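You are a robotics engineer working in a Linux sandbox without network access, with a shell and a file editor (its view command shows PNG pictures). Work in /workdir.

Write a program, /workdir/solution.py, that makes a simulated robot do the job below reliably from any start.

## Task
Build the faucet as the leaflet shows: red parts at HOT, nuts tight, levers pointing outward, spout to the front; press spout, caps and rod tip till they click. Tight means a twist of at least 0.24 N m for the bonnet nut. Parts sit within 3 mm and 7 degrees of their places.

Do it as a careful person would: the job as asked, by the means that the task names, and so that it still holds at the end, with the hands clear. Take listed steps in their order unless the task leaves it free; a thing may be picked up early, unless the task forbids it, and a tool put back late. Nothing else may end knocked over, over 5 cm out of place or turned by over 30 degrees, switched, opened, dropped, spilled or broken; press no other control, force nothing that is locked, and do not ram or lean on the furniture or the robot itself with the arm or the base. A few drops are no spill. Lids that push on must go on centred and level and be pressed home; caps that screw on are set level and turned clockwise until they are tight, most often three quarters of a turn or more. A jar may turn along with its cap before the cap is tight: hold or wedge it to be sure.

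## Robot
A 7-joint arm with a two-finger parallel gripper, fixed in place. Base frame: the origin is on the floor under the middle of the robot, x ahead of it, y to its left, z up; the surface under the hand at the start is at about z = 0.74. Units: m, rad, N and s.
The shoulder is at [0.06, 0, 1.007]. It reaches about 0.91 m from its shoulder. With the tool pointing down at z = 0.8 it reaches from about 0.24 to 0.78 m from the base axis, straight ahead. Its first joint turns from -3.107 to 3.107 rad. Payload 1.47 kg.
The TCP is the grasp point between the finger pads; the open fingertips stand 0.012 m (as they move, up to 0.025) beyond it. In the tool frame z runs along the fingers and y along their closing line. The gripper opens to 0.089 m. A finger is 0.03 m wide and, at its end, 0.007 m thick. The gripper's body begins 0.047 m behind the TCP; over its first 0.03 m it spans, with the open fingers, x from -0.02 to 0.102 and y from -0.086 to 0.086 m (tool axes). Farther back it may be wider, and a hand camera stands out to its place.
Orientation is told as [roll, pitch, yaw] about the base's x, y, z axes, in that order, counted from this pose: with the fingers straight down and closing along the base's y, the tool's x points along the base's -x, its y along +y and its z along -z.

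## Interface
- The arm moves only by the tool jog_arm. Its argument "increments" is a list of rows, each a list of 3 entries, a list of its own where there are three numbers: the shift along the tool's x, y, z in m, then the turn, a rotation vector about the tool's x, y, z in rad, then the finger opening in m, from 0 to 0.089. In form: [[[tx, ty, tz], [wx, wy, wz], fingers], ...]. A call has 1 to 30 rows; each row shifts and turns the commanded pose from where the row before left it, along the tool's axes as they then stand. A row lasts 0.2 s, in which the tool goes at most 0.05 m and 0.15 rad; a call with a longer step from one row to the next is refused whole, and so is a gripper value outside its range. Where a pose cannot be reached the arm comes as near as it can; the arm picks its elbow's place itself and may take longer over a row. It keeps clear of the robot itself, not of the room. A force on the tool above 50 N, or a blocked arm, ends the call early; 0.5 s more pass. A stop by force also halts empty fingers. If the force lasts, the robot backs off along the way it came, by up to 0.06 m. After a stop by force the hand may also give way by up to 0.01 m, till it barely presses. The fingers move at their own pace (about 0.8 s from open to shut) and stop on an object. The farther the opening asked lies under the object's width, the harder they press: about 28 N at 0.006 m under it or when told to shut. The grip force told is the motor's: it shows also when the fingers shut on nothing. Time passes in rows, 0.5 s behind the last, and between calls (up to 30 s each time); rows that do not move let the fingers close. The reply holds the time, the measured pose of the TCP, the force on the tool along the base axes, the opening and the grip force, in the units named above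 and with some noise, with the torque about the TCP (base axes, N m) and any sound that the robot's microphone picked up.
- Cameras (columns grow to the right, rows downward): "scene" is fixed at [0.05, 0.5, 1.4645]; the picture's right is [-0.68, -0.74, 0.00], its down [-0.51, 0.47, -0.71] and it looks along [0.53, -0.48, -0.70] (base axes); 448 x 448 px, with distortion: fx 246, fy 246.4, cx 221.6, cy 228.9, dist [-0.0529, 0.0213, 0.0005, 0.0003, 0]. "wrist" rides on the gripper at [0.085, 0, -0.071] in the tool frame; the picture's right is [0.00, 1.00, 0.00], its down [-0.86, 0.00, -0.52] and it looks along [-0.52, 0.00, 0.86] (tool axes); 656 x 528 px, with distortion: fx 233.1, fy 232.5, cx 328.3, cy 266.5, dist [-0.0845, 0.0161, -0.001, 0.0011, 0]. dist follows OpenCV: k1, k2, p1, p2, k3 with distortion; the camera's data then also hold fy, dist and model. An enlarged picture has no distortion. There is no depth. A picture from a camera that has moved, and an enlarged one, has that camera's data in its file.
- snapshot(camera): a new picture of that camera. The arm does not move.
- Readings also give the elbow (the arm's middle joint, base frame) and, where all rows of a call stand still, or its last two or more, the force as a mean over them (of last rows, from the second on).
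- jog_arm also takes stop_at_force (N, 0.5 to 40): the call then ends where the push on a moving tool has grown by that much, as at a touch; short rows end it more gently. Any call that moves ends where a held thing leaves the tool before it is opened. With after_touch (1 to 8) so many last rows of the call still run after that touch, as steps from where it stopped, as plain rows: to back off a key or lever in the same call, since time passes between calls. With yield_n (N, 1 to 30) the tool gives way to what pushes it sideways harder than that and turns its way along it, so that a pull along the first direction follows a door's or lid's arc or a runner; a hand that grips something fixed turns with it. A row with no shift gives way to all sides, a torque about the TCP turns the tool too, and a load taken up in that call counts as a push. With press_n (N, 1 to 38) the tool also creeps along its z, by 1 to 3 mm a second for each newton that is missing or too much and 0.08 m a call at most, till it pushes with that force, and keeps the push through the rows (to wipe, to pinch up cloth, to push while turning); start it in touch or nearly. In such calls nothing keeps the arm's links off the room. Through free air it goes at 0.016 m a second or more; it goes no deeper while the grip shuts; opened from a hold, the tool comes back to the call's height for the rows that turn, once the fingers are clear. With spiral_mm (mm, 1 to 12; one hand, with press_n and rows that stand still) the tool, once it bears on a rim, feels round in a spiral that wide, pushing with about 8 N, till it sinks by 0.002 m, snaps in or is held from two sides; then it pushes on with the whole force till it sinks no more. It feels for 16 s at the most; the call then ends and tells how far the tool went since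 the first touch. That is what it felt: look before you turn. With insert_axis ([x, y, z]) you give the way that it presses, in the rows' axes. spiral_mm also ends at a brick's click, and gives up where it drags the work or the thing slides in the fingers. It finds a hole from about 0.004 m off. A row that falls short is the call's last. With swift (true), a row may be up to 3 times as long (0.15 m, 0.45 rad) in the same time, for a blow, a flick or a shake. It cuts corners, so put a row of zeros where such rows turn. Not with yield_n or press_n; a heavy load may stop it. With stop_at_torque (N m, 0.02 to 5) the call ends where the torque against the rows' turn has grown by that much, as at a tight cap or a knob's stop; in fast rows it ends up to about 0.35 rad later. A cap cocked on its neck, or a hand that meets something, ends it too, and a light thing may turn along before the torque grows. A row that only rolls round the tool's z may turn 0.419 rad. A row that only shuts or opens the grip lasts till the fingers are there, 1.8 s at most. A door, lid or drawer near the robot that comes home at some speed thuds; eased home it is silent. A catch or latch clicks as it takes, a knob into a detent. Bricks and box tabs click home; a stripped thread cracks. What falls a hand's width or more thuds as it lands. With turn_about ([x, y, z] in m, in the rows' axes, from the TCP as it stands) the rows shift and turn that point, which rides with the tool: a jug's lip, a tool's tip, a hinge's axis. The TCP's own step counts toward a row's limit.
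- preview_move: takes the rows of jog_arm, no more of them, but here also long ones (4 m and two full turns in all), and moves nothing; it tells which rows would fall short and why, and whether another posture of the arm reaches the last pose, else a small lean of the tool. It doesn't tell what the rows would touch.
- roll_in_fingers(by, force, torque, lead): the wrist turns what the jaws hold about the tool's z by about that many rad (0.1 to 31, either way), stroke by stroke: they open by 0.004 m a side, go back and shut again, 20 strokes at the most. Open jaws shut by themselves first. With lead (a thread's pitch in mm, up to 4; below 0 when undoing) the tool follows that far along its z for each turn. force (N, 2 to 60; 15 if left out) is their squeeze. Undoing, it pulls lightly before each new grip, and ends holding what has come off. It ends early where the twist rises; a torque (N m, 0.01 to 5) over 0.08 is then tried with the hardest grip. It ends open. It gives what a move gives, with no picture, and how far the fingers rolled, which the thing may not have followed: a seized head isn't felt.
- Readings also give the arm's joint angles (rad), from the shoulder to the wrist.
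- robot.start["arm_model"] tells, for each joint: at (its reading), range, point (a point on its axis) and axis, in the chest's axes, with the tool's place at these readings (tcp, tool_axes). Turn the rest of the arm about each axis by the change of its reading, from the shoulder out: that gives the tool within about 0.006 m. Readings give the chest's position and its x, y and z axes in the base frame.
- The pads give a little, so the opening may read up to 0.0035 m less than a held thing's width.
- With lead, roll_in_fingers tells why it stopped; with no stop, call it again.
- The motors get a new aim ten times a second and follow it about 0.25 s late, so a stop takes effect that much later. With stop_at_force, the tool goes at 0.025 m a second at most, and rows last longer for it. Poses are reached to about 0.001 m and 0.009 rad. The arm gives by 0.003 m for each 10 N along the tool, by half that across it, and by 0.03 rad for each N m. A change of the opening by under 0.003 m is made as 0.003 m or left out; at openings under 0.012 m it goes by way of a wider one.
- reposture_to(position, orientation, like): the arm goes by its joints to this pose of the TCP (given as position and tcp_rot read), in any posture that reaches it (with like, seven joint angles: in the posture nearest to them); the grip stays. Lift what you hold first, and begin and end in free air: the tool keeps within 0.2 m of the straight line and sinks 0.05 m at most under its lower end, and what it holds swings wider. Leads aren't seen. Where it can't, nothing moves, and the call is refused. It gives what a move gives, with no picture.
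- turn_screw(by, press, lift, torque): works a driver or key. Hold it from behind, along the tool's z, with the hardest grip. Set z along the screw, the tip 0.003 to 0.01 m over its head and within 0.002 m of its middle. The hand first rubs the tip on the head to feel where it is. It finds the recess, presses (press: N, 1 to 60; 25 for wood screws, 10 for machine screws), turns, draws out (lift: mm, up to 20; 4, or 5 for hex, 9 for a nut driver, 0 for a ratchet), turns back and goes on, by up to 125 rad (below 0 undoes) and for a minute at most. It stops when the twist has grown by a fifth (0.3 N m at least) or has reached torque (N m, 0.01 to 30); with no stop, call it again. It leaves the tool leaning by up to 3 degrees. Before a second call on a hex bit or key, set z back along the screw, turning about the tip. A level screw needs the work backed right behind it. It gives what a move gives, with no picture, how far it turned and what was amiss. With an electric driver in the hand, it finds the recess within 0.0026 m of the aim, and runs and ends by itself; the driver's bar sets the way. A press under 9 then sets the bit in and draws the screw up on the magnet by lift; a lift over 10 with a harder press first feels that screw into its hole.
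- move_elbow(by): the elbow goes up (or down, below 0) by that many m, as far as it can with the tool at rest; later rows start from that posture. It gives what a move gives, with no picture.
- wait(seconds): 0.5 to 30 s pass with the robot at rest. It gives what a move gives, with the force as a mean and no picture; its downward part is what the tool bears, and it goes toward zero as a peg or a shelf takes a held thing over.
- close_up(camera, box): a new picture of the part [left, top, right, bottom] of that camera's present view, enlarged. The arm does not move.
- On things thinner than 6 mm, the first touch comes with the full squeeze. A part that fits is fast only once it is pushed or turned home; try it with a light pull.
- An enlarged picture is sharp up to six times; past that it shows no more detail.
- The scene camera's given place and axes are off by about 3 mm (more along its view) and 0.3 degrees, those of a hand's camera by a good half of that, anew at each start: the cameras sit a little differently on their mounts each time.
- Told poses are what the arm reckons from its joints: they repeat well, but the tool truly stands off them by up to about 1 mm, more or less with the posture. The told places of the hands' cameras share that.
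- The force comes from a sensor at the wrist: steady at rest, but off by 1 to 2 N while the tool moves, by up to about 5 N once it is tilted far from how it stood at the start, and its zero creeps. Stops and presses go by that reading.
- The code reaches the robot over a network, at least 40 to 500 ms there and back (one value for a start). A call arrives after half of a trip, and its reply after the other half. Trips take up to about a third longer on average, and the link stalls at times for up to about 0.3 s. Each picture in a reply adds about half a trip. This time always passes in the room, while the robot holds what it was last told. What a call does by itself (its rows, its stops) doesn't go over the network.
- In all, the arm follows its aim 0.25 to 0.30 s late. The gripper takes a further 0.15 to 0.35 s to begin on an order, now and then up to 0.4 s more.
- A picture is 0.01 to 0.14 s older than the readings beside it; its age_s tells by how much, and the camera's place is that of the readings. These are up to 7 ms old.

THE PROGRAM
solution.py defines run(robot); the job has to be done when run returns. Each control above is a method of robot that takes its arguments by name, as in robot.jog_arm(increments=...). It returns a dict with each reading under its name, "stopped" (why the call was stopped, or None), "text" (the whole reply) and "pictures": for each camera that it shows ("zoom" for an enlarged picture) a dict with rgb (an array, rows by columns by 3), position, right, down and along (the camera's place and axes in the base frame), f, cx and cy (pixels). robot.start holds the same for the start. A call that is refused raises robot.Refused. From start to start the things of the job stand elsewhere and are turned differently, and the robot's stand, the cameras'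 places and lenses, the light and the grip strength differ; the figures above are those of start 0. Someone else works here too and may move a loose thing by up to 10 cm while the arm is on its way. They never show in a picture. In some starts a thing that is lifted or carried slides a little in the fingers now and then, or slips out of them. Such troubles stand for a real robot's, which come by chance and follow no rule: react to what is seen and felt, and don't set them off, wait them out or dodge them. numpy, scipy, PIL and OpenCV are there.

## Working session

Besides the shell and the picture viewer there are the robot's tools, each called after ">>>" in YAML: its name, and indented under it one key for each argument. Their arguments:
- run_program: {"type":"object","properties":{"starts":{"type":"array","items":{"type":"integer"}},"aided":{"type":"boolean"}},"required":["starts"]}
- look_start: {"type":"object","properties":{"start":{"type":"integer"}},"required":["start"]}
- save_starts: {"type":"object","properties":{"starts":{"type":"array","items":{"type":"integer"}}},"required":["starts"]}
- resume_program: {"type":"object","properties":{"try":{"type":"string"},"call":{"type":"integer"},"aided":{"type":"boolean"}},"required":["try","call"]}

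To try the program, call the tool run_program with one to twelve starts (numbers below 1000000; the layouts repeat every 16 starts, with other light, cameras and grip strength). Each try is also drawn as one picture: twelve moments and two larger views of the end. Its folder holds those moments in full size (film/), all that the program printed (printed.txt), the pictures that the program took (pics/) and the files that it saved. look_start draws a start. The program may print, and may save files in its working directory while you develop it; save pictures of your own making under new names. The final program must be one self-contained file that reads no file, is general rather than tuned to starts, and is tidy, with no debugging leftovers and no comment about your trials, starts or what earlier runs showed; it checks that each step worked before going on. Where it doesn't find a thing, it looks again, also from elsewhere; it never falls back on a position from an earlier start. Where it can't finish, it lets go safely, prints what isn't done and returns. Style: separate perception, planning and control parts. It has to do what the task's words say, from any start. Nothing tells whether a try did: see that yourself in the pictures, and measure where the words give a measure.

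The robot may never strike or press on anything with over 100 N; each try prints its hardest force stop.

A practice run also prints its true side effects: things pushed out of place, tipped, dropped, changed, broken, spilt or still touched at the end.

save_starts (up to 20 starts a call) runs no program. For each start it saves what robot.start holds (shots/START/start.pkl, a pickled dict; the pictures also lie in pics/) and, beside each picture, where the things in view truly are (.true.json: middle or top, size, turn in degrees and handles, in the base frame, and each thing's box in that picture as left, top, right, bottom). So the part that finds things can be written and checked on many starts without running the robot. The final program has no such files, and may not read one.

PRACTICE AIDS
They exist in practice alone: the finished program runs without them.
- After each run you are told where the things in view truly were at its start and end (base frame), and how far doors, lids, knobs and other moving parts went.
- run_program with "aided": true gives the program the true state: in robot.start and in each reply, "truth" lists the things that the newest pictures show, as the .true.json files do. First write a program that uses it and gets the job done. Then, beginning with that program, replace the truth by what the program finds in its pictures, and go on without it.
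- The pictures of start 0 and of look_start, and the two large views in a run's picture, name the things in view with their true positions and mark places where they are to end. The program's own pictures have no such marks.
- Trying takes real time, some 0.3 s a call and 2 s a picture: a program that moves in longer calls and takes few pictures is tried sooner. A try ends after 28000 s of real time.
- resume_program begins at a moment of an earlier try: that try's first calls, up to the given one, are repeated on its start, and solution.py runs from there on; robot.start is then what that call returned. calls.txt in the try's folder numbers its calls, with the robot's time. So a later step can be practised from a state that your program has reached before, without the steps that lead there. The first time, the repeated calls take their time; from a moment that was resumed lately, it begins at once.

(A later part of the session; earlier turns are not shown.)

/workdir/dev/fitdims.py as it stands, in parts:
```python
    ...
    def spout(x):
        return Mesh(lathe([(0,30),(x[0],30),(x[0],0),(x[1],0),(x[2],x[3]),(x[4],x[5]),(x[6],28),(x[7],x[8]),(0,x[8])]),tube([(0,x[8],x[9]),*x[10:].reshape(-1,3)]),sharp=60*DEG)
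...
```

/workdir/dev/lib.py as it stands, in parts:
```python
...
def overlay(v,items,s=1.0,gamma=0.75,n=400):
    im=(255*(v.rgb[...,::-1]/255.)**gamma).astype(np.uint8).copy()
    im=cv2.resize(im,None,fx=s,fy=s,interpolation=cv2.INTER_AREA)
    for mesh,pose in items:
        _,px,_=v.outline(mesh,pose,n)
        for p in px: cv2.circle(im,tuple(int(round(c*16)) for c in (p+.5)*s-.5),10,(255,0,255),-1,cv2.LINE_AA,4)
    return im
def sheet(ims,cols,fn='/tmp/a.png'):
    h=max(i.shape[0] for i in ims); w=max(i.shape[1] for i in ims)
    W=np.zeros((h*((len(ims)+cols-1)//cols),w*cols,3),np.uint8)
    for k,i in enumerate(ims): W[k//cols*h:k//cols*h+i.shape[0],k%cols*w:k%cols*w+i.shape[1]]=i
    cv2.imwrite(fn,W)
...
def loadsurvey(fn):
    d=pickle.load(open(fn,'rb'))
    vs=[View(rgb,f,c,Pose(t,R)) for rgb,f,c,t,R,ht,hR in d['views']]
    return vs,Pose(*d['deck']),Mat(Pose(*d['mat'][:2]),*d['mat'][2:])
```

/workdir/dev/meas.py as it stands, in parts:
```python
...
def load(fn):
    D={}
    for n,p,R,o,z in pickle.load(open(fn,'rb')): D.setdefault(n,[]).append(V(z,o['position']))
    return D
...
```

```bash
cd /workdir; cat src/d_planning.py src/e_control.py
```

```text
# ======================================================================================================
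# Planning
# ======================================================================================================

SHOULDER = np.array([0.06, 0, 1.007])
DOWNWARD = np.diag([-1.0, 1, -1])


def azimuth(point):
    return np.arctan2(point[1], point[0] - SHOULDER[0])


def hand_pose(t, roll=0.0, lean=np.zeros(3)):
    """A tool pose: pointing down with its camera outward, then rolled about the vertical, then leaned."""
    return Pose(t, turn(lean) @ turn(Z * (azimuth(t) + np.pi + roll)) @ DOWNWARD)


def lean_and_roll(hand):
    lean = swing(-Z, hand.axis)
    level = turn(-lean) @ hand.R
    return lean, wrap(np.arctan2(level[1, 0], level[0, 0]) - azimuth(hand.t))


def between(start, goal, roll, step):
    """Poses from start to goal that keep the last joint off its stops, and the roll at their end."""
    lean, (last_lean, last_roll) = lean_and_roll(start)[0], lean_and_roll(goal)
    if abs(wrap(last_roll - roll)) < 0.2:
        last_roll = roll + wrap(last_roll - roll)
    for count in itertools.count(1 + int(np.linalg.norm(goal.t - start.t) / step)):
        poses = [hand_pose(start.t + u * (goal.t - start.t), roll + u * (last_roll - roll),
                           lean + u * (last_lean - lean)) for u in np.linspace(0, 1, count + 1)]
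        if all(np.trace(a.R.T @ b.R) > 1 + 2 * np.cos(0.14) for a, b in zip(poses, poses[1:])):
            return poses[1:], last_roll


def within_reach(hand):
    """The wrist's centre lies on a circle around the tool's axis; the arm has to span the way to it."""
    x, y, z = hand.inverse()(SHOULDER)
    return 0.2 < np.hypot(np.hypot(x, y) - 0.076, z + 0.2467) < 0.635 and abs(lean_and_roll(hand)[1]) < 2.25


def gaps_to_boxes(points, boxes):
    """How far each point stays outside each box."""
    return np.maximum(boxes[:, :, 0] - points[:, None], points[:, None] - boxes[:, :, 1]).max(-1)


class Obstacles:
    """What the hand has to keep clear of: the table, the mat, the deck, the leaflet's board, and things."""

    def __init__(self, mat, deck, things):
        self.things = things
        self.points = np.vstack([np.zeros((1, 3))] + [pose(mesh.surface) for mesh, pose in things])
        self.floor = mat.frame.t[2]
        (depth, length), slab = mat.half, SLAB.vertices.max(0)
        board = mat.frame @ Pose([depth, 0, -MAT_THICKNESS], turn(Y * 0.6))
        self.blocks = [(pose.inverse(), np.array(extents, float)) for pose, extents in (
            (mat.frame, [[(-2, 2), (-2, 2), (-1, -MAT_THICKNESS)], [(-depth, depth), (-length, length), (-1, 0)]]),
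            (deck, [[(-slab[0], slab[0]), (-slab[1], slab[1]), (-1, SLAB_TOP)],
                    [(-slab[0] - 0.012, slab[0] + 0.012), (-0.03, 0.03), (-1, 0.014)],
                    [(-0.03, 0.03), (-slab[1] - 0.012, slab[1] + 0.012), (-1, 0.014)]]),
            (board, [[(0, 0.2), (-0.34, 0.34), (0, 0.33)]]))]

    def clearance(self, hand, opening):
        """The hand's least distance to the blocks and to the things. Its body counts as 5 mm thicker."""
        boxes = hand_boxes(opening) * MM
        boxes[8:] += [-5 * MM, 5 * MM]
        shares = np.array(list(itertools.product((0, 0.5, 1), repeat=3)))
        samples = hand((boxes[:, None, :, 0] + shares * np.diff(boxes)[:, None, :, 0]).reshape(-1, 3))
        near = hand.inverse()(self.points)
        near = near[(abs(near[:, :2]) < 0.12).all(1) & (near[:, 2] < 0.05)]
        return (min(gaps_to_boxes(back(samples), extents).min() for back, extents in self.blocks),
                gaps_to_boxes(near, boxes).min(initial=0.02))

    def top_along(self, start, goal, width):
        """The height of the tallest thing within a strip between two points."""
        way, points = (goal - start)[:2], self.points[:, :2] - start[:2]
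        share = np.clip(points @ way / (way @ way + 1e-9), 0, 1)
        inside = np.linalg.norm(points - share[:, None] * way, axis=1) < width
        return self.points[inside, 2].max(initial=self.floor + 0.045)

    def hide(self, eye, point, radius):
        """Whether a thing stands in the line of sight to a ball."""
        sight = unit(eye - point)
        rays = self.points - point
        return bool(((np.linalg.norm(np.cross(rays, sight), axis=1) < 7 * MM) & (rays @ sight > radius)).any())


def plan_view(obstacles, mount, opening, point, radius, distance, roll, slant):
    """A tool pose from which the camera sees a ball, as near to the wished one as room and reach allow."""
    outward = np.cross(unit((point - SHOULDER) * [1, 1, 0]), Z)
    options = itertools.product((0, 0.2, 0.4, 0.6), (1, 1.25, 1.5), (0, 0.4, -0.4, 0.8, -0.8, 1.3, -1.3))
    fallback = None
    for lean, farther, aside in sorted(options, key=lambda o: 2 * o[0] + 3 * o[1] + abs(o[2])):
        hand = hand_pose(point, roll + aside, outward * lean)
        hand = hand.shifted(hand.R @ (distance * farther * np.array([np.sin(slant), 0, -np.cos(slant)]) - mount.t))
        if within_reach(hand) and min(obstacles.clearance(hand, opening)) > 0.012:
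            if not obstacles.hide(hand(mount.t), point, radius):
                return hand
            fallback = fallback or hand
    return fallback


def grips(kind):
    """Ways to hold a part, as the tool's pose in the part's frame, each with a cost for how poor the hold is.
    The fingers close across the part's axis; they may lean, and meet the axis off their middle."""
    low, high = kind.band
    for lean, aside, rise in itertools.product(np.array([0, 8, -8, 16, -16, 24, -24, 33, -33, 45, -45]) * DEG,
                                               (0, 6, -6, 10.5, -10.5), (0, 1.5, 3.5, 7, 12)):
        R = turn(Y * lean) @ DOWNWARD
        touching = min(high - low - rise, (15 - aside * np.sign(R[2, 0])) / (abs(R[2, 0]) + 1e-9))
        if touching > 4.4:
            grip = Pose(Z * (low + rise) * MM - R @ [aside * MM, 0, fingertips(kind.width * MM)], R)
            cost = 2.5 * abs(lean) + 0.04 * abs(aside) + 0.03 * rise + 0.15 * max(9 - touching, 0)
            for angle in np.arange(0, 360, 90 if kind.sides else 10) * DEG:
                yield cost, upright([0, 0, 0], angle) @ grip


def fit_in(obstacles, kind, pose, grip, margin=1.1 * MM):
    """The finger opening for taking or leaving a part with a grip, and a cost for the lack of room and for an
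    awkward arm. Returns None if the hand cannot get there."""
    hand, width = pose @ grip, kind.width * MM
    if not (within_reach(hand) and within_reach(hand.shifted(Z * 0.03 - hand.axis * 0.03))):
        return None
    if obstacles.clearance(hand, width - 3 * MM)[0] < margin:
        return None
    options = []
    for spare, cost in ((14 * MM, 0), (8 * MM, 0.35)):
        if min(obstacles.clearance(hand, width + spare)) > margin:
            room = min(obstacles.clearance(hand.shifted(-hand.axis * 6 * MM), width + spare))
            options.append((cost + 0.25 * max(6 - room / MM, 0), width + spare))
    if not options:
        return None
    lean, roll = lean_and_roll(hand)
    cost, opening = min(options)
    return cost + 0.1 * abs(roll) + max(abs(roll) - 1.8, 0) + 0.5 * np.linalg.norm(lean), opening


def plan_seat(obstacles, kind, grip, seats):
    """Which of the seats suits a held part best: its cost, the seat and the opening to let go with."""
    fits = [(fit_in(obstacles, kind, seat, grip, margin=-1 * MM), seat) for seat in seats]
    return min(((fit[0], seat, fit[1]) for fit, seat in fits if fit), key=lambda plan: plan[0], default=None)


@dataclass
class Transfer:
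    cost: float
    grip: Pose
    opening: float


def plan_transfer(obstacles, kind, pose, seats):
    """The best way to take a part so that it can be brought to one of the seats, or None."""
    best, own = None, kind.mesh.surface
    for cost, grip in sorted(grips(kind), key=lambda item: item[0]):
        if best and cost >= best.cost:
            break
        fit = fit_in(obstacles, kind, pose, grip)
        if not fit or (best and cost + fit[0] >= best.cost):
            continue
        if min(gaps_to_boxes(grip.inverse()(own), hand_boxes(width) * MM).min()
               for width in (kind.width * MM, fit[1])) < -0.8 * MM:
            continue
        if any(fit_in(obstacles, kind, seat, grip) for seat in seats):
            best = Transfer(cost + fit[0], grip, fit[1])
    return best


def plan_way(obstacles, start, goal, opening, load=None):
    """Waypoints that go up, across above everything on the way, and down. `load` holds the points of a held
    part in the tool's frame. Near the end of the arm's reach the way up bends inward."""
    below = np.array([[x, y, fingertips(opening)] for x in (-0.015, 0.015) for y in (-0.05, 0.05)] + [[0.1, 0, -0.047]])
    below = below if load is None else np.vstack([below, load])
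    hang = max(-(below @ hand.R.T)[:, 2].min() for hand in (start, goal))
    height = obstacles.top_along(start.t, goal.t, 0.11) + hang + 0.018
    ends = []
    for hand in (start, goal):
        top = hand.shifted(Z * max(height - hand.t[2], 0))
        for _ in range(8):
            if within_reach(hand_pose(top.t, 0, lean_and_roll(top)[0])):
                break
            top = top.shifted(unit((SHOULDER - top.t) * [1, 1, 0]) * 0.01)
        ends.append(top)
    return [*ends, goal]


# ======================================================================================================
# Control
# ======================================================================================================

class Trouble(Exception):
    """A step did not go as planned."""


class Dropped(Trouble):
    """The part has left the fingers."""


class Arm:
    """Moves the arm and the fingers, and keeps the latest readings."""
    GIVE = 0.6 * MM  # how far the tool yields to a newton

    def __init__(self, robot):
        self.robot, self.opening, self.holding, self.clicks = robot, WIDEST, None, 0
        self.zero = np.zeros(3)
        self.note(robot.start)

    def note(self, reply, aim=None):
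        """Takes in a reply. The joints move in small jumps, so a small miss shifts the aim only in part."""
        self.reply, self.width = reply, reply["grip_width"]
        self.pose = Pose(reply["position"], Rotation.from_euler("xyz", reply["tcp_rot"]).as_matrix() @ DOWNWARD)
        self.force = np.array(reply.get("mean force", reply["contact_force"])) - self.zero
        self.clicks += any(word in str(reply.get("heard")) for word in ("snap", "click"))
        if aim is None or reply.get("stopped") or np.linalg.norm(self.pose.t - aim.t) > 1.3 * MM:
            self.aim = self.pose
        else:
            self.aim = aim.shifted(0.5 * (self.pose.t - aim.t)).turned(0.5 * turn_vector(self.pose.R @ aim.R.T))
        if self.holding and self.width < max(self.holding - 6 * MM, self.holding / 2):
            self.holding = None
            raise Dropped("the part left the fingers")

    def rows(self, poses):
        return [[(a.R.T @ (b.t - a.t)).tolist(), turn_vector(a.R.T @ b.R).tolist(), float(self.opening)]
                for a, b in zip([self.aim, *poses], poses)]

    def near(self, pose, distance):
        return np.linalg.norm(self.pose.t - pose.t) < distance and np.trace(self.pose.R.T @ pose.R) > 2.998

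    def follow(self, poses, **guards):
        """Runs through the poses. Returns False if the move was stopped on the way or fell short."""
        for k in range(0, len(poses), 30):
            batch = poses[k:k + 30]
            self.note(self.robot.jog_arm(increments=self.rows(batch), **guards), batch[-1])
            if self.reply["stopped"] or not self.near(batch[-1], 4 * MM):
                return False
        return True

    def path(self, *waypoints, step=0.04):
        poses, here = [], self.aim
        roll = wrap(lean_and_roll(here)[1] + self.reply["joint angles"][6]) - self.reply["joint angles"][6]
        for there in waypoints:
            leg, roll = between(here, there, roll, step)
            poses, here = poses + leg, there
        return poses

    def move(self, *waypoints, step=0.04):
        """Moves through free air."""
        if self.follow(self.path(*waypoints, step=step)):
            return
        goal = waypoints[-1]
        if self.reply["stopped"] or np.linalg.norm(self.pose.t - goal.t) > 0.02 or not self.follow(self.path(goal)):
            raise Trouble(f"the arm fell short ({self.reply['stopped'] or 'out of reach'})")

    def settle(self, goal, point=np.zeros(3)):
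        """Brings a point of the tool's frame precisely to its place, and zeroes the force there."""
        for _ in range(4):
            self.move(goal)
            miss = goal.inverse()(self.pose(point))
            if np.linalg.norm(miss[:2] - point[:2]) < 0.4 * MM and abs(miss[2] - point[2]) < 0.8 * MM:
                break
        self.zero, self.force = self.zero + self.force, np.zeros(3)

    def feel(self, goal, force=4, step=1.5 * MM):
        """Moves gently to the goal. Returns False if the tool touched something on the way."""
        return self.follow(self.path(goal, step=step), stop_at_force=force) and np.linalg.norm(self.force) < force

    def press(self, force, until=lambda: False):
        """Pushes straight down with a rising force until `until` holds, then takes the load off again.
        Under load the arm bends outward, which the steps take back."""
        line = commanded = self.aim
        outward = unit((line.t - SHOULDER) * [1, 1, 0])
        for _ in range(14 + int(force / 2)):
            load = self.force[2]
            if load > force - 1 or until():
                break
            down = np.clip((force - load) * self.GIVE, 1 * MM, 3.5 * MM if load > 3 else 2 * MM)
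            aside = 0.7 * (line.t - self.pose.t + self.force * self.GIVE) * [1, 1, 0]
            aside -= outward * 0.3 * down * (load > 1.5)
            goal = self.aim.shifted(aside - Z * down).turned(0.7 * turn_vector(line.R @ self.pose.R.T))
            commanded = commanded @ self.aim.inverse() @ goal
            self.follow(self.path(goal, step=2 * MM))
            if self.reply["stopped"]:
                commanded = self.pose
                break
        rest = line.shifted(Z * (self.pose.t[2] - line.t[2]))
        self.aim = commanded
        self.follow(self.path(rest, step=4 * MM))

    def set_fingers(self, opening):
        self.opening, self.holding = float(np.clip(opening, 0, WIDEST)), None
        self.follow([self.aim] * 2)

    def grip(self, width):
        """Shuts the fingers. Returns whether they stopped on a thing of that width."""
        self.set_fingers(0)
        if width - 4.5 * MM < self.width < width + 1.5 * MM:
            self.holding = self.width
        return bool(self.holding)

    def screw(self, pitch, torque):
        """Turns what lies between the fingers clockwise. Returns whether it came up tight."""
        for _ in range(6):
            self.note(self.robot.roll_in_fingers(by=12, force=25, torque=torque, lead=pitch))
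            self.opening = self.width
            if "twist" in str(self.reply["stopped"]) and abs(self.reply["fingers rolled"]) < 0.15:
                return True
        return False
```

```bash
cd /workdir; cat src/f_job.py
```

```text
# ======================================================================================================
# The job: keeping track of the bench
# ======================================================================================================

class Bench:
    """Knows where everything is, and moves the camera about to find out."""

    def __init__(self, robot):
        self.robot, self.arm = robot, Arm(robot)
        self.eye = Eye(robot, self.arm)
        self.mat = self.deck = self.valves = None
        self.parts, self.fixtures, self.decoys = [], [], []

    def things(self, but=None):
        return self.fixtures + [(part.kind.mesh, part.pose) for part in self.parts if part is not but]

    def obstacles(self, but=None):
        return Obstacles(self.mat, self.deck, self.things(but))

    def loose(self, kind):
        return [part for part in self.parts if part.kind is kind and not part.seated]

    def missing(self, kind):
        return kind.count - sum(part.kind is kind for part in self.parts)

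    def place_deck(self, deck):
        self.deck, self.fixtures = deck, [(mesh, deck @ place) for mesh, place in FITTINGS.values()]

    def go(self, goal, part=None, held=None):
        """Takes the hand to the goal, over the things on the way."""
        load = part and held(part.kind.mesh.vertices)
        self.arm.move(*plan_way(self.obstacles(part), self.arm.aim, goal, self.arm.opening, load))

    def see(self, mesh, pose, margin=0.012, but=None):
        """A picture of a thing from where the hand is now."""
        point = pose(mesh.centre)
        around = [(m, p) for m, p in self.things(but) if m is not mesh and np.linalg.norm(p(m.centre) - point) < 0.13]
        return self.eye.look(point, mesh.radius + margin, around)

    def approach(self, point, radius, distance, roll, slant=0.55):
        """Brings the camera to where it sees a ball around the point."""
        hand = plan_view(self.obstacles(), self.eye.mount, self.arm.opening, point, radius, distance, roll, slant)
        if hand is None:
            raise Trouble("there is no place to look from")
        self.go(hand)

    def find_deck(self):
        """Finds the mat and the deck on it, first with the scene's camera, then from above."""
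        scene = View.of(self.robot.snapshot(camera="scene")["pictures"]["scene"])
        mat = find_mat(scene, TABLE_HEIGHT + MAT_THICKNESS)
        here = azimuth(mat.frame.t if mat else self.arm.pose.t)
        for heading in here + np.array([0, 0.3, -0.3, 0.7, -0.7, -1.2, -1.7]):
            lookout = hand_pose([SHOULDER[0] + 0.47 * np.cos(heading), 0.47 * np.sin(heading), 1.1])
            self.arm.move(self.arm.aim.shifted(Z * max(1.06 - self.arm.aim.t[2], 0)), lookout)
            view = self.eye.wide()
            self.mat = find_mat(view, TABLE_HEIGHT + MAT_THICKNESS)
            rough = self.mat and find_slab(view, self.mat)
            if rough:
                view = self.eye.look(rough.t, 0.15)
                deck, score = fit_deck(view, rough)
                self.valves = red_side(view, deck)
                if score > 0.3 and self.valves:
                    return self.place_deck(deck)
        raise Trouble("the deck is not in sight")

    def touch_deck(self):
        """The height of the deck's foot, felt with the shut fingers on its top."""
        arm = self.arm
        arm.opening = 0.0
        spot = self.deck([0, 0.05, SLAB_TOP + fingertips(0)])
        hand = hand_pose(spot + Z * 8 * MM, wrap(self.deck.yaw - azimuth(spot)))
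        self.go(hand)
        arm.settle(hand)
        if arm.feel(hand.shifted(-Z * 20 * MM), force=2.5, step=0.8 * MM):
            raise Trouble("the deck is not where it was seen")
        height = arm.pose.t[2] - fingertips(0) - SLAB_TOP
        arm.move(hand.shifted(Z * 0.04))
        arm.opening = WIDEST
        return height

    def calibrate(self):
        """Looks at the deck's fittings from all sides to learn how the camera sits on the hand."""
        height, sightings = self.touch_deck(), []
        plan = [("left", 0.18, -1.6, 0.6), ("left", 0.18, 0, 0.6), ("left", 0.18, 1.6, 0.6), ("stub", 0.3, 1.9, 0.3),
                ("stub", 0.18, 0.5, 0.6), ("stub", 0.3, -1.9, 0.5), ("right", 0.18, -1.6, 0.6),
                ("right", 0.18, 0, 0.6), ("right", 0.18, 1.6, 0.6)]
        for name, distance, roll, slant in plan:
            mesh, place = FITTINGS[name]
            pose = self.deck @ place
            self.approach(pose(mesh.centre), mesh.radius, distance, roll, slant)
            view = self.see(mesh, pose, margin=0.008)
            pose = search([view.coarse(pose.t, 0.5 * MM)], mesh, [pose], disc(0.01, 0.7 * MM))[0][1]
            pose, score = refine([view], mesh, pose, [0.003, 0.003, 0.001, 0, 0, 0])
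            if score > 0.55:
                sightings.append((self.arm.pose, place(mesh.centre), view.camera.inverse()(pose(mesh.centre))))
        if len(sightings) < 5:
            raise Trouble("the deck's fittings do not show clearly")
        self.eye.mount, deck = calibrate(sightings, self.eye.mount, self.deck, height)
        self.place_deck(deck)
        self.mat.frame.t[2] = deck.t[2]

    def overview(self, point, roll=0.0):
        self.arm.opening = WIDEST
        self.approach(point, 0.165, 0.4, wrap(self.deck.yaw - azimuth(point)) + roll, 0.35)
        return self.eye.look(point, 0.165)

    def spot(self, views, spots, kinds):
        """Adds the missing parts that the pictures show at the spots."""
        for kind in kinds:
            for part in self.missing(kind) and find_parts(views, kind, self.mat, spots,
                                                          [(SLAB, self.deck), *self.things()]) or []:
                taken = [other.centre for other in self.parts] + [at for what, at in self.decoys if what is kind]
                apart = all(np.linalg.norm((part.centre - at)[:2]) > 0.015 for at in taken)
                if self.missing(kind) and part.score > (0.42 if kind.mesh in (BELL, SPOUT) else 0.55) and apart:
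                    self.parts.append(part)
                    if kind.holder and part.pose.tilt < 0.1:
                        self.fixtures.append((kind.holder, part.pose))

    def survey(self, kinds, roll=0.0, reach=0.0):
        """Looks over the whole mat and the table around it, as far as `reach` more than usual."""
        (depth, length), frame = self.mat.half, self.mat.frame
        tiles = [(x * (depth * 0.6 + reach / 2), y * (length * 0.82 + reach), 0)
                 for x, y in ((-1, -1), (1, -1), (1, 0), (-1, 0), (-1, 1), (1, 1))]
        views = [self.overview(point, roll) for point in frame(tiles)]
        self.mat = trim_mat(views, self.mat, self.deck)
        xs = np.arange(-depth - 0.06 - reach, depth + 0.035 + reach, 5 * MM)
        ys = np.arange(-length - 0.08 - reach, length + 0.08 + reach, 5 * MM)
        self.spot(views, grid(frame, xs, ys).reshape(-1, 3), kinds)

    def look_for(self, kind, point):
        """Looks for missing parts of a kind, first around the point, then everywhere."""
        point = np.array([*point[:2], self.deck.t[2]])
        for roll in (0, 1.3):
            if self.missing(kind):
                self.spot([self.overview(point, roll)], point + disc(0.14, 5 * MM), [kind])
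        for roll, reach in ((0.7, 0), (-0.7, 0.08)):
            if self.missing(kind):
                self.survey([kind], roll, reach)

    def lose(self, part, decoy=False):
        """Forgets where a part was and looks for it anew."""
        self.parts.remove(part)
        self.decoys += [(part.kind, part.centre)] * decoy
        self.look_for(part.kind, part.centre)

    def locate(self, part):
        """Measures a loose part from two sides. Returns False if it is not there."""
        mesh, views = part.kind.mesh, []
        self.arm.opening = WIDEST
        for roll in (0.9, -0.9) if lean_and_roll(self.arm.aim)[1] > 0 else (-0.9, 0.9):
            self.approach(part.centre, mesh.radius, 0.18 + 0.8 * mesh.radius, roll)
            views.append(self.see(mesh, part.pose, margin=0.016))
        pose, score = fit_resting(views, part.kind, part.pose, self.mat)
        if score > 0.4:
            part.pose = pose
        return score > 0.4


# ======================================================================================================
# The job: the leaflet's steps
# ======================================================================================================

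@dataclass
class Step:
    """A part and its place: the fitting, its foot's height over the mat in mm, and its headings on the deck."""
    kind: str
    fitting: str
    height: float
    headings: tuple = tuple(range(0, 360, 15))
    finish: str = None
    sinks: float = 0  # how far it goes down when it is screwed or pressed home

    def __str__(self):
        return f"{self.kind} ({self.fitting})"


def leaflet(hot, cold):
    outward = {"left": (90,), "right": (-90,)}
    return [*(Step("ring", fitting, 20) for fitting in (hot, "stub", cold)),
            Step("red cartridge", hot, 24, (90, -90)), Step("blue cartridge", cold, 24, (90, -90)),
            *(Step("nut", valve, 40.9, finish="screw", sinks=4.7) for valve in (hot, cold)),
            *(Step("bell", valve, 30) for valve in (hot, cold)),
            *(Step("lever", valve, 76, outward[valve]) for valve in (hot, cold)),
            Step("red cap", hot, 93.5, finish="push", sinks=1.5), Step("blue cap", cold, 93.5, finish="push", sinks=1.5),
            Step("rod", "guide", 20), Step("tip", "guide", 106.6, finish="push", sinks=1.6),
            Step("spout", "stub", 31.5, (180,), finish="press", sinks=1.5)]


class Fitter:
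    """Takes the parts and puts them in their places."""
    NUDGES = [(0, 0, 0), (0.8, 0, 0), (-0.8, 0, 0), (0, 0.7, 0), (0, -0.7, 0), (0, 0, 4), (0, 0, -4), (1.6, 0, 0),
              (-1.6, 0, 0), (0.8, 0.8, 0), (-0.8, -0.8, 0), (0.8, -0.8, 0), (-0.8, 0.8, 0)]

    def __init__(self, bench):
        self.bench, self.arm = bench, bench.arm
        self.posts = {}

    def seats(self, step):
        foot = self.bench.deck @ FITTINGS[step.fitting][1]
        return [foot @ upright([0, 0, step.height * MM], heading * DEG) for heading in step.headings]

    def post(self, step):
        """The mesh and pose of what the step's part goes on or in."""
        mesh, place = FITTINGS[step.fitting]
        part = self.posts.get(step.fitting)
        return (part.kind.mesh, part.pose) if part else (mesh, self.bench.deck @ place)

    def take(self, part, seats):
        """Grips a located part and lifts it. Returns its pose in the tool's frame."""
        bench, arm, kind = self.bench, self.arm, part.kind
        plan = plan_transfer(bench.obstacles(part), kind, part.pose, seats)
        if plan is None:
            raise Trouble(f"the hand cannot get at the {kind.name}")
        hand = part.pose @ plan.grip
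        back = fingertips(plan.opening) - plan.grip.inverse()(kind.mesh.vertices)[:, 2].min() + 0.018
        arm.opening = plan.opening
        bench.go(hand.shifted(-hand.axis * back))
        pose, score = refine([bench.see(kind.mesh, part.pose)], kind.mesh, part.pose,
                             [1 * MM, 1 * MM, 0.3 * MM, 0.005, 0.005, 0.02], reaches=(8, 4, 3))
        if score < 0.35 or np.linalg.norm(pose.t - part.pose.t) > 3 * MM:
            raise Trouble(f"the {kind.name} has moved")
        part.pose, hand = pose, pose @ plan.grip
        arm.settle(hand.shifted(-hand.axis * (back - 0.012)))
        if not arm.feel(hand, step=3 * MM):
            raise Trouble(f"something is in the way at the {kind.name}")
        if not arm.grip(kind.width * MM):
            raise Trouble(f"the fingers missed the {kind.name}")
        held = arm.pose.inverse() @ part.pose
        arm.move(arm.aim.shifted(Z * 0.03), step=0.01)
        return held.shifted(-Y * held([0, 0, kind.band[0] * MM])[1])

    def look_in_hand(self, part, held):
        """The part's pose in the tool's frame as the camera sees it now."""
        mesh, hand = part.kind.mesh, self.arm.pose
        view = self.bench.eye.look((hand @ held)(mesh.centre), mesh.radius + 0.006)
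        spread = [0.8 * MM, 0.5 * MM, 0.8 * MM, 0.01, 0.02, 0.02]
        pose, score = refine([view], mesh, hand @ held, spread, hand.R, reaches=(12, 6, 3))
        return hand.inverse() @ pose

    def insert(self, part, held, seats, post):
        """Carries the held part to the best of the seats and lowers it there. Returns the opening to let go."""
        bench, arm, (mesh, pose) = self.bench, self.arm, post
        obstacles = bench.obstacles(part)
        plan = plan_seat(obstacles, part.kind, held.inverse(), seats)
        if plan is None:
            raise Trouble(f"the {part.kind.name} is held badly")
        _, seat, opening = plan
        hand = seat @ held.inverse()
        aside = -0.035 * unit(hand.R[:, 0] * [1, 1, 0])
        entry = pose(mesh.vertices)[:, 2].max() - seat.t[2]
        hover = max(entry + 0.02, obstacles.top_along(seat.t, seat.t + aside, 0.028) - seat.t[2] + 0.01)
        bench.go(hand.shifted(aside + Z * hover), part, held)
        held = self.look_in_hand(part, held)
        part.pose = arm.pose @ held
        seen, score = refine([bench.see(mesh, pose, margin=0.004)], mesh, pose,
                             [0.8 * MM, 0.8 * MM, 0, 0, 0, 0.01], reaches=(10, 5, 3))
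        seat = seat.shifted((seen(mesh.centre) - pose(mesh.centre)) * [1, 1, 0] * (score > 0.35))
        arm.move(seat.shifted(Z * hover) @ held.inverse())
        height = entry
        for x, y, twist in self.NUDGES:
            if twist and not part.kind.sides:
                continue
            hand = seat.shifted(hand.R @ [x, y, 0] * [MM, MM, 0]).turned(Z * twist * DEG) @ held.inverse()
            arm.settle(hand.shifted(Z * (height + 3 * MM)), held.t)
            arm.feel(hand.shifted(-Z * 2 * MM), step=2.5 * MM if height > 0.02 else 1.5 * MM)
            part.pose = arm.pose @ held
            height = part.pose.t[2] - seat.t[2]
            if height < 1.7 * MM:
                return opening
            arm.move(arm.aim.shifted(Z * 3 * MM))
        raise Trouble(f"the {part.kind.name} does not go down")

    def let_go(self, opening):
        self.arm.set_fingers(opening)
        self.arm.move(self.arm.aim.shifted(-self.arm.aim.axis * 0.045), step=0.015)

    def screw(self, part):
        """Screws a nut down until it is tight."""
        arm, kind = self.arm, part.kind
        hand = hand_pose(part.pose.t + Z * (kind.band[0] * MM + fingertips(kind.width * MM)))
        arm.opening = (kind.width + 14) * MM
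        arm.move(hand.shifted(Z * 0.045))
        arm.settle(hand.shifted(Z * 0.02))
        if not arm.feel(hand, step=3 * MM):
            raise Trouble("something is in the way at the nut")
        arm.settle(hand)
        tight = arm.screw(pitch=1.5, torque=0.35)
        self.let_go(arm.opening)
        if not tight:
            raise Trouble("the nut does not come tight")

    def press(self, clicks):
        """Presses down until the count of clicks has grown."""
        self.arm.press(42, lambda: self.arm.clicks > clicks)
        return self.arm.clicks > clicks

    def push(self, part, clicks):
        """Presses a part home with the shut fingertips."""
        arm = self.arm
        hand = hand_pose(part.pose.t + Z * (part.kind.mesh.vertices[:, 2].max() + fingertips(0)))
        arm.opening = 0.0
        arm.move(hand.shifted(Z * 0.03))
        arm.settle(hand.shifted(Z * 5 * MM))
        arm.feel(hand.shifted(-Z * 4 * MM), force=3)
        clicked = self.press(clicks)
        arm.move(hand.shifted(Z * 0.03))
        if not clicked:
            raise Trouble(f"the {part.kind.name} does not click")

    def check(self, part, seat):
        """Looks whether a part sits in its place."""
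        mesh = part.kind.mesh
        self.arm.set_fingers(0.06)
        view = self.bench.see(mesh, seat)
        shifts = np.arange(-2, 12, 0.4)[:, None] * Z * MM
        pose = search([view.coarse(seat.t, 0.4 * MM)], mesh, [seat], shifts)[0][1]
        pose, score = refine([view], mesh, pose, [0.4 * MM, 0.4 * MM, 3 * MM, 0.03, 0.03, 0.05])
        off = seat.inverse() @ pose
        if score < 0.35 or abs(off.t[2]) > 2 * MM or off.tilt > 6 * DEG or abs(off.yaw) * bool(part.kind.sides) > 5 * DEG:
            raise Trouble(f"the {part.kind.name} does not sit right")
        part.pose = seat.turned(Z * off.yaw)

    def fit(self, step):
        """One attempt at a step."""
        bench, arm, kind, seats = self.bench, self.arm, KINDS[step.kind], self.seats(step)
        if not bench.loose(kind):
            bench.look_for(kind, bench.deck.t)
        if not bench.loose(kind):
            raise Trouble(f"the {kind.name} is nowhere to be seen")
        part = min(bench.loose(kind), key=lambda part: np.linalg.norm(part.centre - seats[0].t))
        if not bench.locate(part):
            bench.lose(part, decoy=True)
            raise Trouble(f"the {kind.name} is not where it was")
        held, clicks = self.take(part, seats), arm.clicks
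        opening = self.insert(part, held, seats, self.post(step))
        if step.finish == "push":
            arm.press(12, lambda: arm.clicks > clicks)
        if step.finish == "press" and not self.press(clicks):
            raise Trouble(f"the {kind.name} does not click")
        self.let_go(opening)
        part.pose = max(seats, key=lambda seat: np.trace(seat.R.T @ part.pose.R))
        if step.finish == "screw":
            self.screw(part)
        if step.finish == "push" and arm.clicks == clicks:
            self.push(part, clicks)
        self.check(part, part.pose.shifted(-Z * step.sinks * MM))
        part.seated = True
        if kind.mesh in (CARTRIDGE, ROD):
            self.posts[step.fitting] = part
```

```bash
cd /workdir; cat dev/run1.py dev/debug.py dev/lib.py dev/mkd.sh dev/mk3.sh dev/mont.py; ls /tmp/*.py; cat /tmp/t4.py /tmp/t7.py /tmp/t8.py; ls runs shots | head -120
```

```text
def run(robot):
    bench = Bench(robot); bench.find_deck(); bench.calibrate(); bench.survey(list(KINDS.values()))
    fitter = Fitter(bench)
    for step in leaflet(*bench.valves):
        for attempt in range(3):
            try:
                fitter.fit(step); break
            except Trouble as e:
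                if bench.arm.holding: return
                bench.arm.move(bench.arm.aim.shifted(Z * 0.04))
        else: return
    bench.arm.move(bench.arm.aim.shifted(Z * 0.1))


# ---- development only ----
import time as _time, traceback as _tb, pickle as _pk, sys as _sys
np.set_printoptions(suppress=True, linewidth=200)
_N = [0]; _T0 = _time.time(); _B = []; _TRUTH = {}
def _log(*a):
    b = _B[0] if _B else None
    print(f"[{_CALLS[0]}|{b.arm.reply['time']:.0f}]" if b else '', *a, flush=True)
_CALLS = [0]
def _dump(views, mesh, pose, tag):
    ims = []
    for v in views:
        im = v.rgb[..., ::-1].copy()
        for p in v.outline(mesh, pose, 220)[1]: cv2.circle(im, tuple(int(round(c * 16)) for c in p), 14, (255, 0, 255), -1, cv2.LINE_AA, 4)
        ims.append(cv2.resize(im, (492, 396), interpolation=cv2.INTER_AREA))
    _N[0] += 1; cv2.imwrite(f'o{_N[0]:03d}_{tag}.jpg', np.hstack(ims))
def _name(mesh):
    return next((k.lower() for k, v in globals().items() if v is mesh and k.isupper()), 'mesh')
def _true(mesh, pose):
    c = pose(mesh.centre); key = {'bell': 'bell', 'cap': 'cap', 'tip': 'tip', 'rod': 'lift rod'}.get(_name(mesh), _name(mesh))
    T = [t for t in _TRUTH.get('now', []) if key in t['name']]
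    if not T: return ''
    t = min(T, key=lambda t: np.linalg.norm(c - t['centre']))
    return f"err {((c - t['centre']) / MM).round(1)} tilt {t.get('tilt')} yaw {t.get('yaw')}"
_refine = refine
def refine(views, mesh, pose, *a, **k):
    p, s = _refine(views, mesh, pose, *a, **k)
    who = _sys._getframe(1).f_code.co_name
    if who in ('take', 'look_in_hand', 'insert', 'check', 'sight'):
        R = _B[0].arm.pose.R
        _log(f"  {who} {_name(mesh)} s={s:.2f} d(tool)={((p(mesh.centre) - pose(mesh.centre)) @ R / MM).round(1)} r={(turn_vector(p.R @ pose.R.T) @ R / DEG).round(1)}", _true(mesh, p))
        _dump(views, mesh, p, f'{who}_{_name(mesh)}')
    return p, s
_fit_resting = fit_resting
def fit_resting(views, kind, guess, mat, *a, **k):
    p, s = _fit_resting(views, kind, guess, mat, *a, **k)
    _log(f"  locate {kind.name} s={s:.2f} at {(p.t / MM).round(1)} moved {((p(kind.mesh.centre) - guess(kind.mesh.centre)) / MM).round(1)} tilt {p.tilt / DEG:.1f} yaw {p.yaw / DEG:.0f}", _true(kind.mesh, p))
    _dump(views, kind.mesh, p, 'locate_' + _name(kind.mesh))
    _pk.dump(dict(views=[(v.rgb, v.f, v.centre, v.camera.t, v.camera.R) for v in views], guess=(guess.t, guess.R), pose=(p.t, p.R), kind=kind.name, mat=(mat.frame.t, mat.frame.R, mat.half, mat.tint), truth=_TRUTH.get('now')), open(f'o{_N[0]:03d}_locate.pkl', 'wb')) if kind.mesh in (SPOUT, BELL, ROD) or s < 0.55 else None
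    return p, s
_plan_transfer = plan_transfer
def plan_transfer(o, kind, pose, seats, *a, **k):
    t = _time.time(); r = _plan_transfer(o, kind, pose, seats, *a, **k)
    if r:
        h = pose @ r.grip; lean, roll = lean_and_roll(h)
        _log(f"  plan cost {r.cost:.2f} grip-lean {np.arccos(min(1,-r.grip.axis[2])) / DEG:.0f} lean {np.linalg.norm(lean) / DEG:.0f} roll {roll:.2f} at {(r.grip.inverse().t / MM).round(1)} open {r.opening / MM:.0f} ({_time.time() - t:.1f}s)")
    else: _log('  no plan', f'({_time.time() - t:.1f}s)')
    return r
def _wrap(cls, name, after):
    old = getattr(cls, name)
    def f(self, *a, **k):
        r = old(self, *a, **k); after(self, r, *a, **k); return r
    setattr(cls, name, f)
_note = Arm.note
def _note2(self, reply, aim=None):
    if reply.get('heard'): _log('    heard', reply['heard'], 'F', reply['contact_force'])
    if reply.get('stopped') and 'changed by as much' not in reply['stopped']: _log('    stopped:', reply['stopped'])
    _note(self, reply, aim)
Arm.note = _note2
def _felt(s, r, goal, *a, **k):
    if not r: _log(f'    touch {((s.pose.t - goal.t) / MM).round(1)} F {s.force.round(1)}')
_wrap(Arm, 'feel', _felt)
_wrap(Arm, 'grip', lambda s, r, w: _log(f'    grip {s.width / MM:.1f} of {w / MM:.1f} F {s.force.round(1)} {s.reply["finger_force"]}N'))
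_wrap(Arm, 'press', lambda s, r, f, *a, **k: _log(f'    pressed {f} rest F {s.force.round(1)} z {s.pose.t[2]:.4f}'))
_wrap(Arm, 'screw', lambda s, r, *a, **k: _log(f'    screw {r} z {s.pose.t[2]:.4f}'))
def _spotted(s, r, views, spots, kinds, *a, **k):
    _log('spot', [(p.kind.name, round(float(p.score), 2), (s.deck.inverse()(p.centre)[:2] / MM).round().astype(int).tolist()) for p in s.parts if p.kind in kinds and not p.seated], 'missing', [k.name for k in kinds if s.missing(k)])
    _N[0] += 1
    _pk.dump(dict(views=[(v.rgb, v.f, v.centre, v.camera.t, v.camera.R, 0, 0) for v in views], deck=(s.deck.t, s.deck.R), mat=(s.mat.frame.t, s.mat.frame.R, s.mat.half, s.mat.tint)), open(f'o{_N[0]:03d}_survey.pkl', 'wb'))
_wrap(Bench, 'spot', _spotted)
_fit = Fitter.fit
def _fit2(self, step):
    _log(f'STEP {step} real {_time.time() - _T0:.0f}s')
    try: return _fit(self, step)
    except Trouble as e: _log('TROUBLE', e); raise
Fitter.fit = _fit2
_init = Bench.__init__
def _init2(self, robot, *a):
    _init(self, robot, *a); _B[:] = [self]
Bench.__init__ = _init2
class _Robot:
    def __init__(self, robot): self._r = robot
    def __getattr__(self, name):
        f = getattr(self._r, name)
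        if not callable(f) or isinstance(f, type): return f
        def g(**k):
            _CALLS[0] += 1; r = f(**k)
            if isinstance(r, dict) and r.get('truth'): _TRUTH['now'] = r['truth']['things'] if isinstance(r['truth'], dict) else r['truth']
            return r
        return g
_run = run
def run(robot):
    _run(_Robot(robot))
import glob,pickle,json,sys,os,time
for _f in sorted(glob.glob('/workdir/src/[a-y]*.py')): exec(compile(open(_f).read(),_f,'exec'))
np.set_printoptions(suppress=True,linewidth=160)
def pngpic(fn):
    z=json.load(open(fn[:-4]+'.json')); z['rgb']=cv2.imread(fn)[...,::-1].copy(); return z
def truth(s):
    T={}
    for c in ('scene','wrist'):
        for t in json.load(open(f'/workdir/shots/{s%16}/pics/000_{c}.true.json'))['things']: T[(t['name'],tuple(t['centre']))]=t
    return list(T.values())
def overlay(v,items,s=1.0,gamma=0.75,n=400):
    im=(255*(v.rgb[...,::-1]/255.)**gamma).astype(np.uint8).copy()
    im=cv2.resize(im,None,fx=s,fy=s,interpolation=cv2.INTER_AREA)
    for mesh,pose in items:
        _,px,_=v.outline(mesh,pose,n)
        for p in px: cv2.circle(im,tuple(int(round(c*16)) for c in (p+.5)*s-.5),10,(255,0,255),-1,cv2.LINE_AA,4)
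    return im
def sheet(ims,cols,fn='/tmp/a.png'):
    h=max(i.shape[0] for i in ims); w=max(i.shape[1] for i in ims)
    W=np.zeros((h*((len(ims)+cols-1)//cols),w*cols,3),np.uint8)
    for k,i in enumerate(ims): W[k//cols*h:k//cols*h+i.shape[0],k%cols*w:k%cols*w+i.shape[1]]=i
    cv2.imwrite(fn,W)
def truedeck(s):
    T=truth(s); c=[np.array(t['centre']) for t in T if 'cartridge' in t['name']]
    yaw=[t['yaw'] for t in T if 'cartridge' in t['name']][0]+90
    return upright(np.r_[((c[0]+c[1])/2)[:2],.749],yaw*DEG)@Pose([-.05,0,0])
def loadsurvey(fn):
    d=pickle.load(open(fn,'rb'))
    vs=[View(rgb,f,c,Pose(t,R)) for rgb,f,c,t,R,ht,hR in d['views']]
    return vs,Pose(*d['deck']),Mat(Pose(*d['mat'][:2]),*d['mat'][2:])
cd /workdir; cat src/[a-y]*.py > solution.py; cat >> solution.py; cat dev/debug.py >> solution.py; python3 -m pyflakes solution.py 2>/dev/null | grep -v redefinition; python3 -c "import runpy; runpy.run_path('solution.py')"
cd /workdir; cat src/[a-y]*.py > solution.py; cat >> solution.py
import sys,glob
from PIL import Image, ImageDraw
# usage: mont.py out cols scale rot files...
out=sys.argv[1]; cols=int(sys.argv[2]); sc=float(sys.argv[3]); rot=int(sys.argv[4]); fs=sys.argv[5:]
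ims=[Image.open(f).convert('RGB').rotate(rot,expand=True) for f in fs]
w=int(max(i.width for i in ims)*sc); h=int(max(i.height for i in ims)*sc)
W=Image.new('RGB',(w*cols,h*((len(ims)+cols-1)//cols)))
for k,(i,f) in enumerate(zip(ims,fs)):
    i=i.resize((int(i.width*sc),int(i.height*sc)),Image.LANCZOS)
    ImageDraw.Draw(i).text((2,2),f.split('/')[-1][:-4],fill=(255,255,0))
    W.paste(i,((k%cols)*w,(k//cols)*h))
W.save(out)
/tmp/t1.py
/tmp/t2.py
/tmp/t3.py
/tmp/t4.py
/tmp/t5.py
/tmp/t6.py
/tmp/t7.py
/tmp/t8.py
/tmp/t9.py
exec(open('/workdir/dev/lib.py').read())
NAME={'ring':'black base ring','nut':'bonnet nut','lever':'faucet lever','red cap':'red index cap','blue cap':'blue index cap','tip':'brass rod tip','spout':'faucet spout','bell':'chrome bell cover','rod':'drain lift rod'}
R=[]
for s in map(int,sys.argv[2:]):
    fn=glob.glob(f'/workdir/runs/01[67]_start{s}/survey.pkl')[0]
    vs,deck,mat=loadsurvey(fn); mat=trim_mat(vs,mat,deck); T=truth(s)
    things=[(DECK,deck)]
    spots=grid(mat.frame,np.arange(-mat.half[0]-0.06,mat.half[0]+0.035,5*MM),np.arange(-mat.half[1]-0.08,mat.half[1]+0.08,5*MM)).reshape(-1,3)
    t0=time.time()
    for name,kind in KINDS.items():
        if name=='peg': continue
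        n=kind.count
        f=find_parts(vs,kind,mat,spots,things)
        tt=[t for t in T if t['name']==NAME.get(kind.name,kind.name)]
        keep=[]
        for p in f:
            if all(np.linalg.norm((p.centre-q.centre)[:2])>0.015 for q in keep): keep.append(p)
        good=0
        for p in keep:
            d=min([np.linalg.norm(p.centre-t['centre']) for t in tt],default=0)
            R.append((s,name,d,p.score,*p.dbg,*deck.inverse()(p.centre)[:2]))
            if d<0.013: things.append((kind.mesh,p.pose)); good+=1
        if good<n: print('missed',s,name,len(tt))
    print(s,round(time.time()-t0),end='; ')
pickle.dump(R,open(sys.argv[1],'wb'))
import pickle,numpy as np
R=pickle.load(open('/tmp/r1.pkl','rb'))+pickle.load(open('/tmp/r2.pkl','rb'))
for name in dict.fromkeys(r[1] for r in R):
    g=sorted([r for r in R if r[1]==name and r[2]<0.013],key=lambda r:r[3]); b=sorted([r for r in R if r[1]==name and r[2]>=0.013],key=lambda r:-r[3])
    f=lambda r:f's{r[0]}:{r[3]:.2f}({r[5]:.2f},{r[6]:.2f})'
    print(name,'| good',*[f(r)+f'[{r[2]*1e3:.0f}]' for r in g[:4]],'\n      bad',*[f(r)+f'@{r[7]*1e3:.0f},{r[8]*1e3:.0f}' for r in b[:4]])
exec(open('/workdir/dev/lib.py').read())
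NAME={'ring':'black base ring','nut':'bonnet nut','lever':'faucet lever','red cap':'red index cap','blue cap':'blue index cap','tip':'brass rod tip','spout':'faucet spout','bell':'chrome bell cover','rod':'drain lift rod'}
ims=[]
for a in sys.argv[1:]:
    s,name=a.split(':'); s=int(s)
    fn=glob.glob(f'/workdir/runs/01[67]_start{s}/survey.pkl')[0]
    vs,deck,mat=loadsurvey(fn); mat=trim_mat(vs,mat,deck); kind=KINDS[name]
    for t in [t for t in truth(s) if t['name']==NAME.get(name,name)]:
        c=np.array(t['centre']); f=find_parts(vs,kind,mat,c+disc(.05,5*MM),[(DECK,deck)])
        v=min(vs,key=lambda v:abs(v.project(c)/v.size-.5).max())
        p=f[0] if f else None
        print(a,t['tilt'],p and (round(p.score,2),((p.centre-c)*1e3).round(),round(p.pose.tilt/DEG)),(deck.inverse()(c)*1e3).round())
        im=overlay(v,[(kind.mesh,p.pose)] if p else [],1.5,n=200); u=(v.project(c)*1.5).astype(int); im=cv2.copyMakeBorder(im,200,200,200,200,0)
        ims.append(im[u[1]+20:u[1]+380,u[0]+20:u[0]+380])
sheet(ims,5)
runs:
002_start0
003_start0
004_start0
005_start0
006_start7
007_start0
008_start0
009_start0
010_start0
011_start0
012_start0
013_start0
014_start0
015_start0
016_start0
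016_start7
017_start1
017_start11
017_start12
017_start13
017_start14
017_start15
017_start2
017_start3
017_start5
017_start6
017_start8
017_start9
018_start2
019_start0
020_start0
021_start12
021_start14
021_start5
021_start9

shots:
0
1
10
11
12
13
14
15
2
3
4
5
6
7
8
9
```

```bash
cd /workdir; cat > /tmp/s1.py <<'EOF'
exec(open('/workdir/dev/lib.py').read())
ims=[]
for s in (5,9,12,14):
    fn=f'/workdir/runs/021_start{s}/spout.pkl'
    d=pickle.load(open(fn,'rb')); print(s,[t for t in (d['truth'] if isinstance(d['truth'],list) else [d['truth']]) if 'spout' in t['name']])
    vs,deck,mat=loadsurvey(fn)
    for v in vs: ims.append(overlay(v,[],0.45))
sheet(ims,6)
EOF
python3 /tmp/s1.py; cat dev/fitdims.py | head -60
```

```text
5 [{'name': 'faucet spout', 'centre': [0.63, 0.109, 0.765], 'size': [0.045, 0.126, 0.109], 'yaw': -37.0, 'tilt': 96, 'foot_top_z': [0.736, 0.794]}]
9 [{'name': 'faucet spout', 'centre': [0.627, 0.08, 0.765], 'size': [0.045, 0.126, 0.109], 'yaw': 49.0, 'tilt': 96, 'foot_top_z': [0.737, 0.794]}]
12 [{'name': 'faucet spout', 'centre': [0.608, 0.115, 0.765], 'size': [0.045, 0.126, 0.109], 'yaw': 50.0, 'tilt': 96, 'foot_top_z': [0.735, 0.795]}]
14 [{'name': 'faucet spout', 'centre': [0.373, -0.43, 0.803], 'size': [0.045, 0.126, 0.109], 'yaw': -90.0, 'tilt': 2, 'foot_top_z': [0.746, 0.859]}]
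from lib import *
from scipy.optimize import least_squares
from scipy.spatial import cKDTree
def fitdims(build,x0,groups,sig=1.0,its=(14,10,7,5,4,3)):
    """groups: list of (views, pose). Each view may shift a little."""
    x=np.array(x0,float); poses=[g[1] for g in groups]
    for reach in its:
        mesh=build(x); rows=[];rhs=[];ws=[]
        nv=sum(len(g[0]) for g in groups); N=len(x)+6*len(groups)+2*nv; k=0
        dm=[build(x+np.eye(len(x))[i]*0.01) for i in range(len(x))]
        mids=mesh.edges; trs=[]
        for gi,(views,*_) in enumerate(groups):
            pose=poses[gi]
            for v in views:
                if not hasattr(v,'c0'): v.c0=v.centre.copy()
                t=trace(v,mesh,pose,reach,900)
                a=mids[:,0]; d=mids[:,1]-a; s=np.clip(((t.points[:,None]-a)*d).sum(-1)/((d*d).sum(-1)+1e-18),0,1)
                e=np.linalg.norm(a+s[...,None]*d-t.points[:,None],axis=-1).argmin(1); s=s[np.arange(len(e)),e][:,None]
                J=np.zeros((len(e),N))
                f=lambda P,ps:((v.project(ps(P))-t.pixels)*t.normals).sum(-1)
                for i,m in enumerate(dm): J[:,i]=(f(m.edges[e,0]*(1-s)+m.edges[e,1]*s,pose)-f(mids[e,0]*(1-s)+mids[e,1]*s,pose))/0.01
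                for i in range(3):
                    J[:,len(x)+6*gi+i]=f(t.points,pose.shifted(np.eye(3)[i]*1e-5))/0.01
                    J[:,len(x)+6*gi+3+i]=f(t.points,pose.turned(np.eye(3)[i]*1e-4))/0.01
                J[:,len(x)+6*len(groups)+2*k:][:,:2]=t.normals; k+=1
                trs.append((t,J))
        allv=[v for g in groups for v in g[0]]
        pri=np.r_[np.ones(len(x))/np.array(sig)**2,np.concatenate([np.r_[0.1,0.1,0.1,g[2],g[2],0.01] for g in groups]),np.ones(2*nv)*0.3]
        off=np.r_[x-x0,np.zeros(6*len(groups)),np.concatenate([v.centre-v.c0 for v in allv])]
        dx=np.zeros(N)
        for tol in np.geomspace(reach*.7,max(reach*.25,.8),6):
            A=np.diag(pri); b=pri*(off+dx)
            for t,J in trs:
                g,w=t.misses(t.pixels+t.normals*(J@dx)[:,None],tol); w=w*.25/tol**2
                A+=J.T@(J*w[:,None]); b+=J.T@(g*w)
            dx-=np.linalg.solve(A,b)
        x+=dx[:len(x)]
        for gi in range(len(groups)):
            d=dx[len(x)+6*gi:][:6]; poses[gi]=poses[gi].turned(d[3:]*0.01).shifted(d[:3]*MM)
        for k,v in enumerate(allv): v.centre=v.centre+dx[len(x)+6*len(groups)+2*k:][:2]
    print('score',np.round([t.misses(t.pixels,1.5)[1].mean() for t,J in trs],2))
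    return x,poses
if __name__=='__main__':
    cal=np.load('/tmp/cal0.npy')
    D0=loadviews('/workdir/runs/005_start0/views.pkl',cal); D7=loadviews('/workdir/runs/006_start7/views.pkl')
    def spout(x):
        return Mesh(lathe([(0,30),(x[0],30),(x[0],0),(x[1],0),(x[2],x[3]),(x[4],x[5]),(x[6],28),(x[7],x[8]),(0,x[8])]),tube([(0,x[8],x[9]),*x[10:].reshape(-1,3)]),sharp=60*DEG)
    x0=[10,22.5,22.5,4,16,13,15,14,55,13.3, 3,68,13, 17,83,12.5, 32,92,12, 48,94,11.5, 70,90,11, 87,71,10.5]
    u=unit(np.array([.07,.997,-.1])); f=unit(np.array([.997,-.07,0.0])); f=unit(f-u*(f@u))
    lie=Pose([.639-.043,.079-.051,.749+.0224],np.c_[f,np.cross(u,f),u])
    st=upright([.4625,-.33,.749],np.pi)
    m=spout(np.array(x0,float))
    for i in range(3): lie,s1=refine(D7['spout'],m,lie,[.005]*3+[.1]*3,reaches=(20,12,8))
    for i in range(3): st,s2=refine(D0['spout'],m,st,[.005]*3+[.05]*3,reaches=(20,12,8))
    print(s1,s2)
    x,ps=fitdims(spout,x0,[(D7['spout'],lie,.01),(D0['spout'],st,.01)],2)
    print(np.round(x,1).tolist(),[(p.t,p.tilt/DEG,p.yaw/DEG) for p in ps]); m=spout(x)
    sheet([overlay(v,[(m,ps[0])],.75) for v in D7['spout'][:6:1]]+[overlay(v,[(m,ps[1])],.75) for v in D0['spout'][:3]],3)
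```

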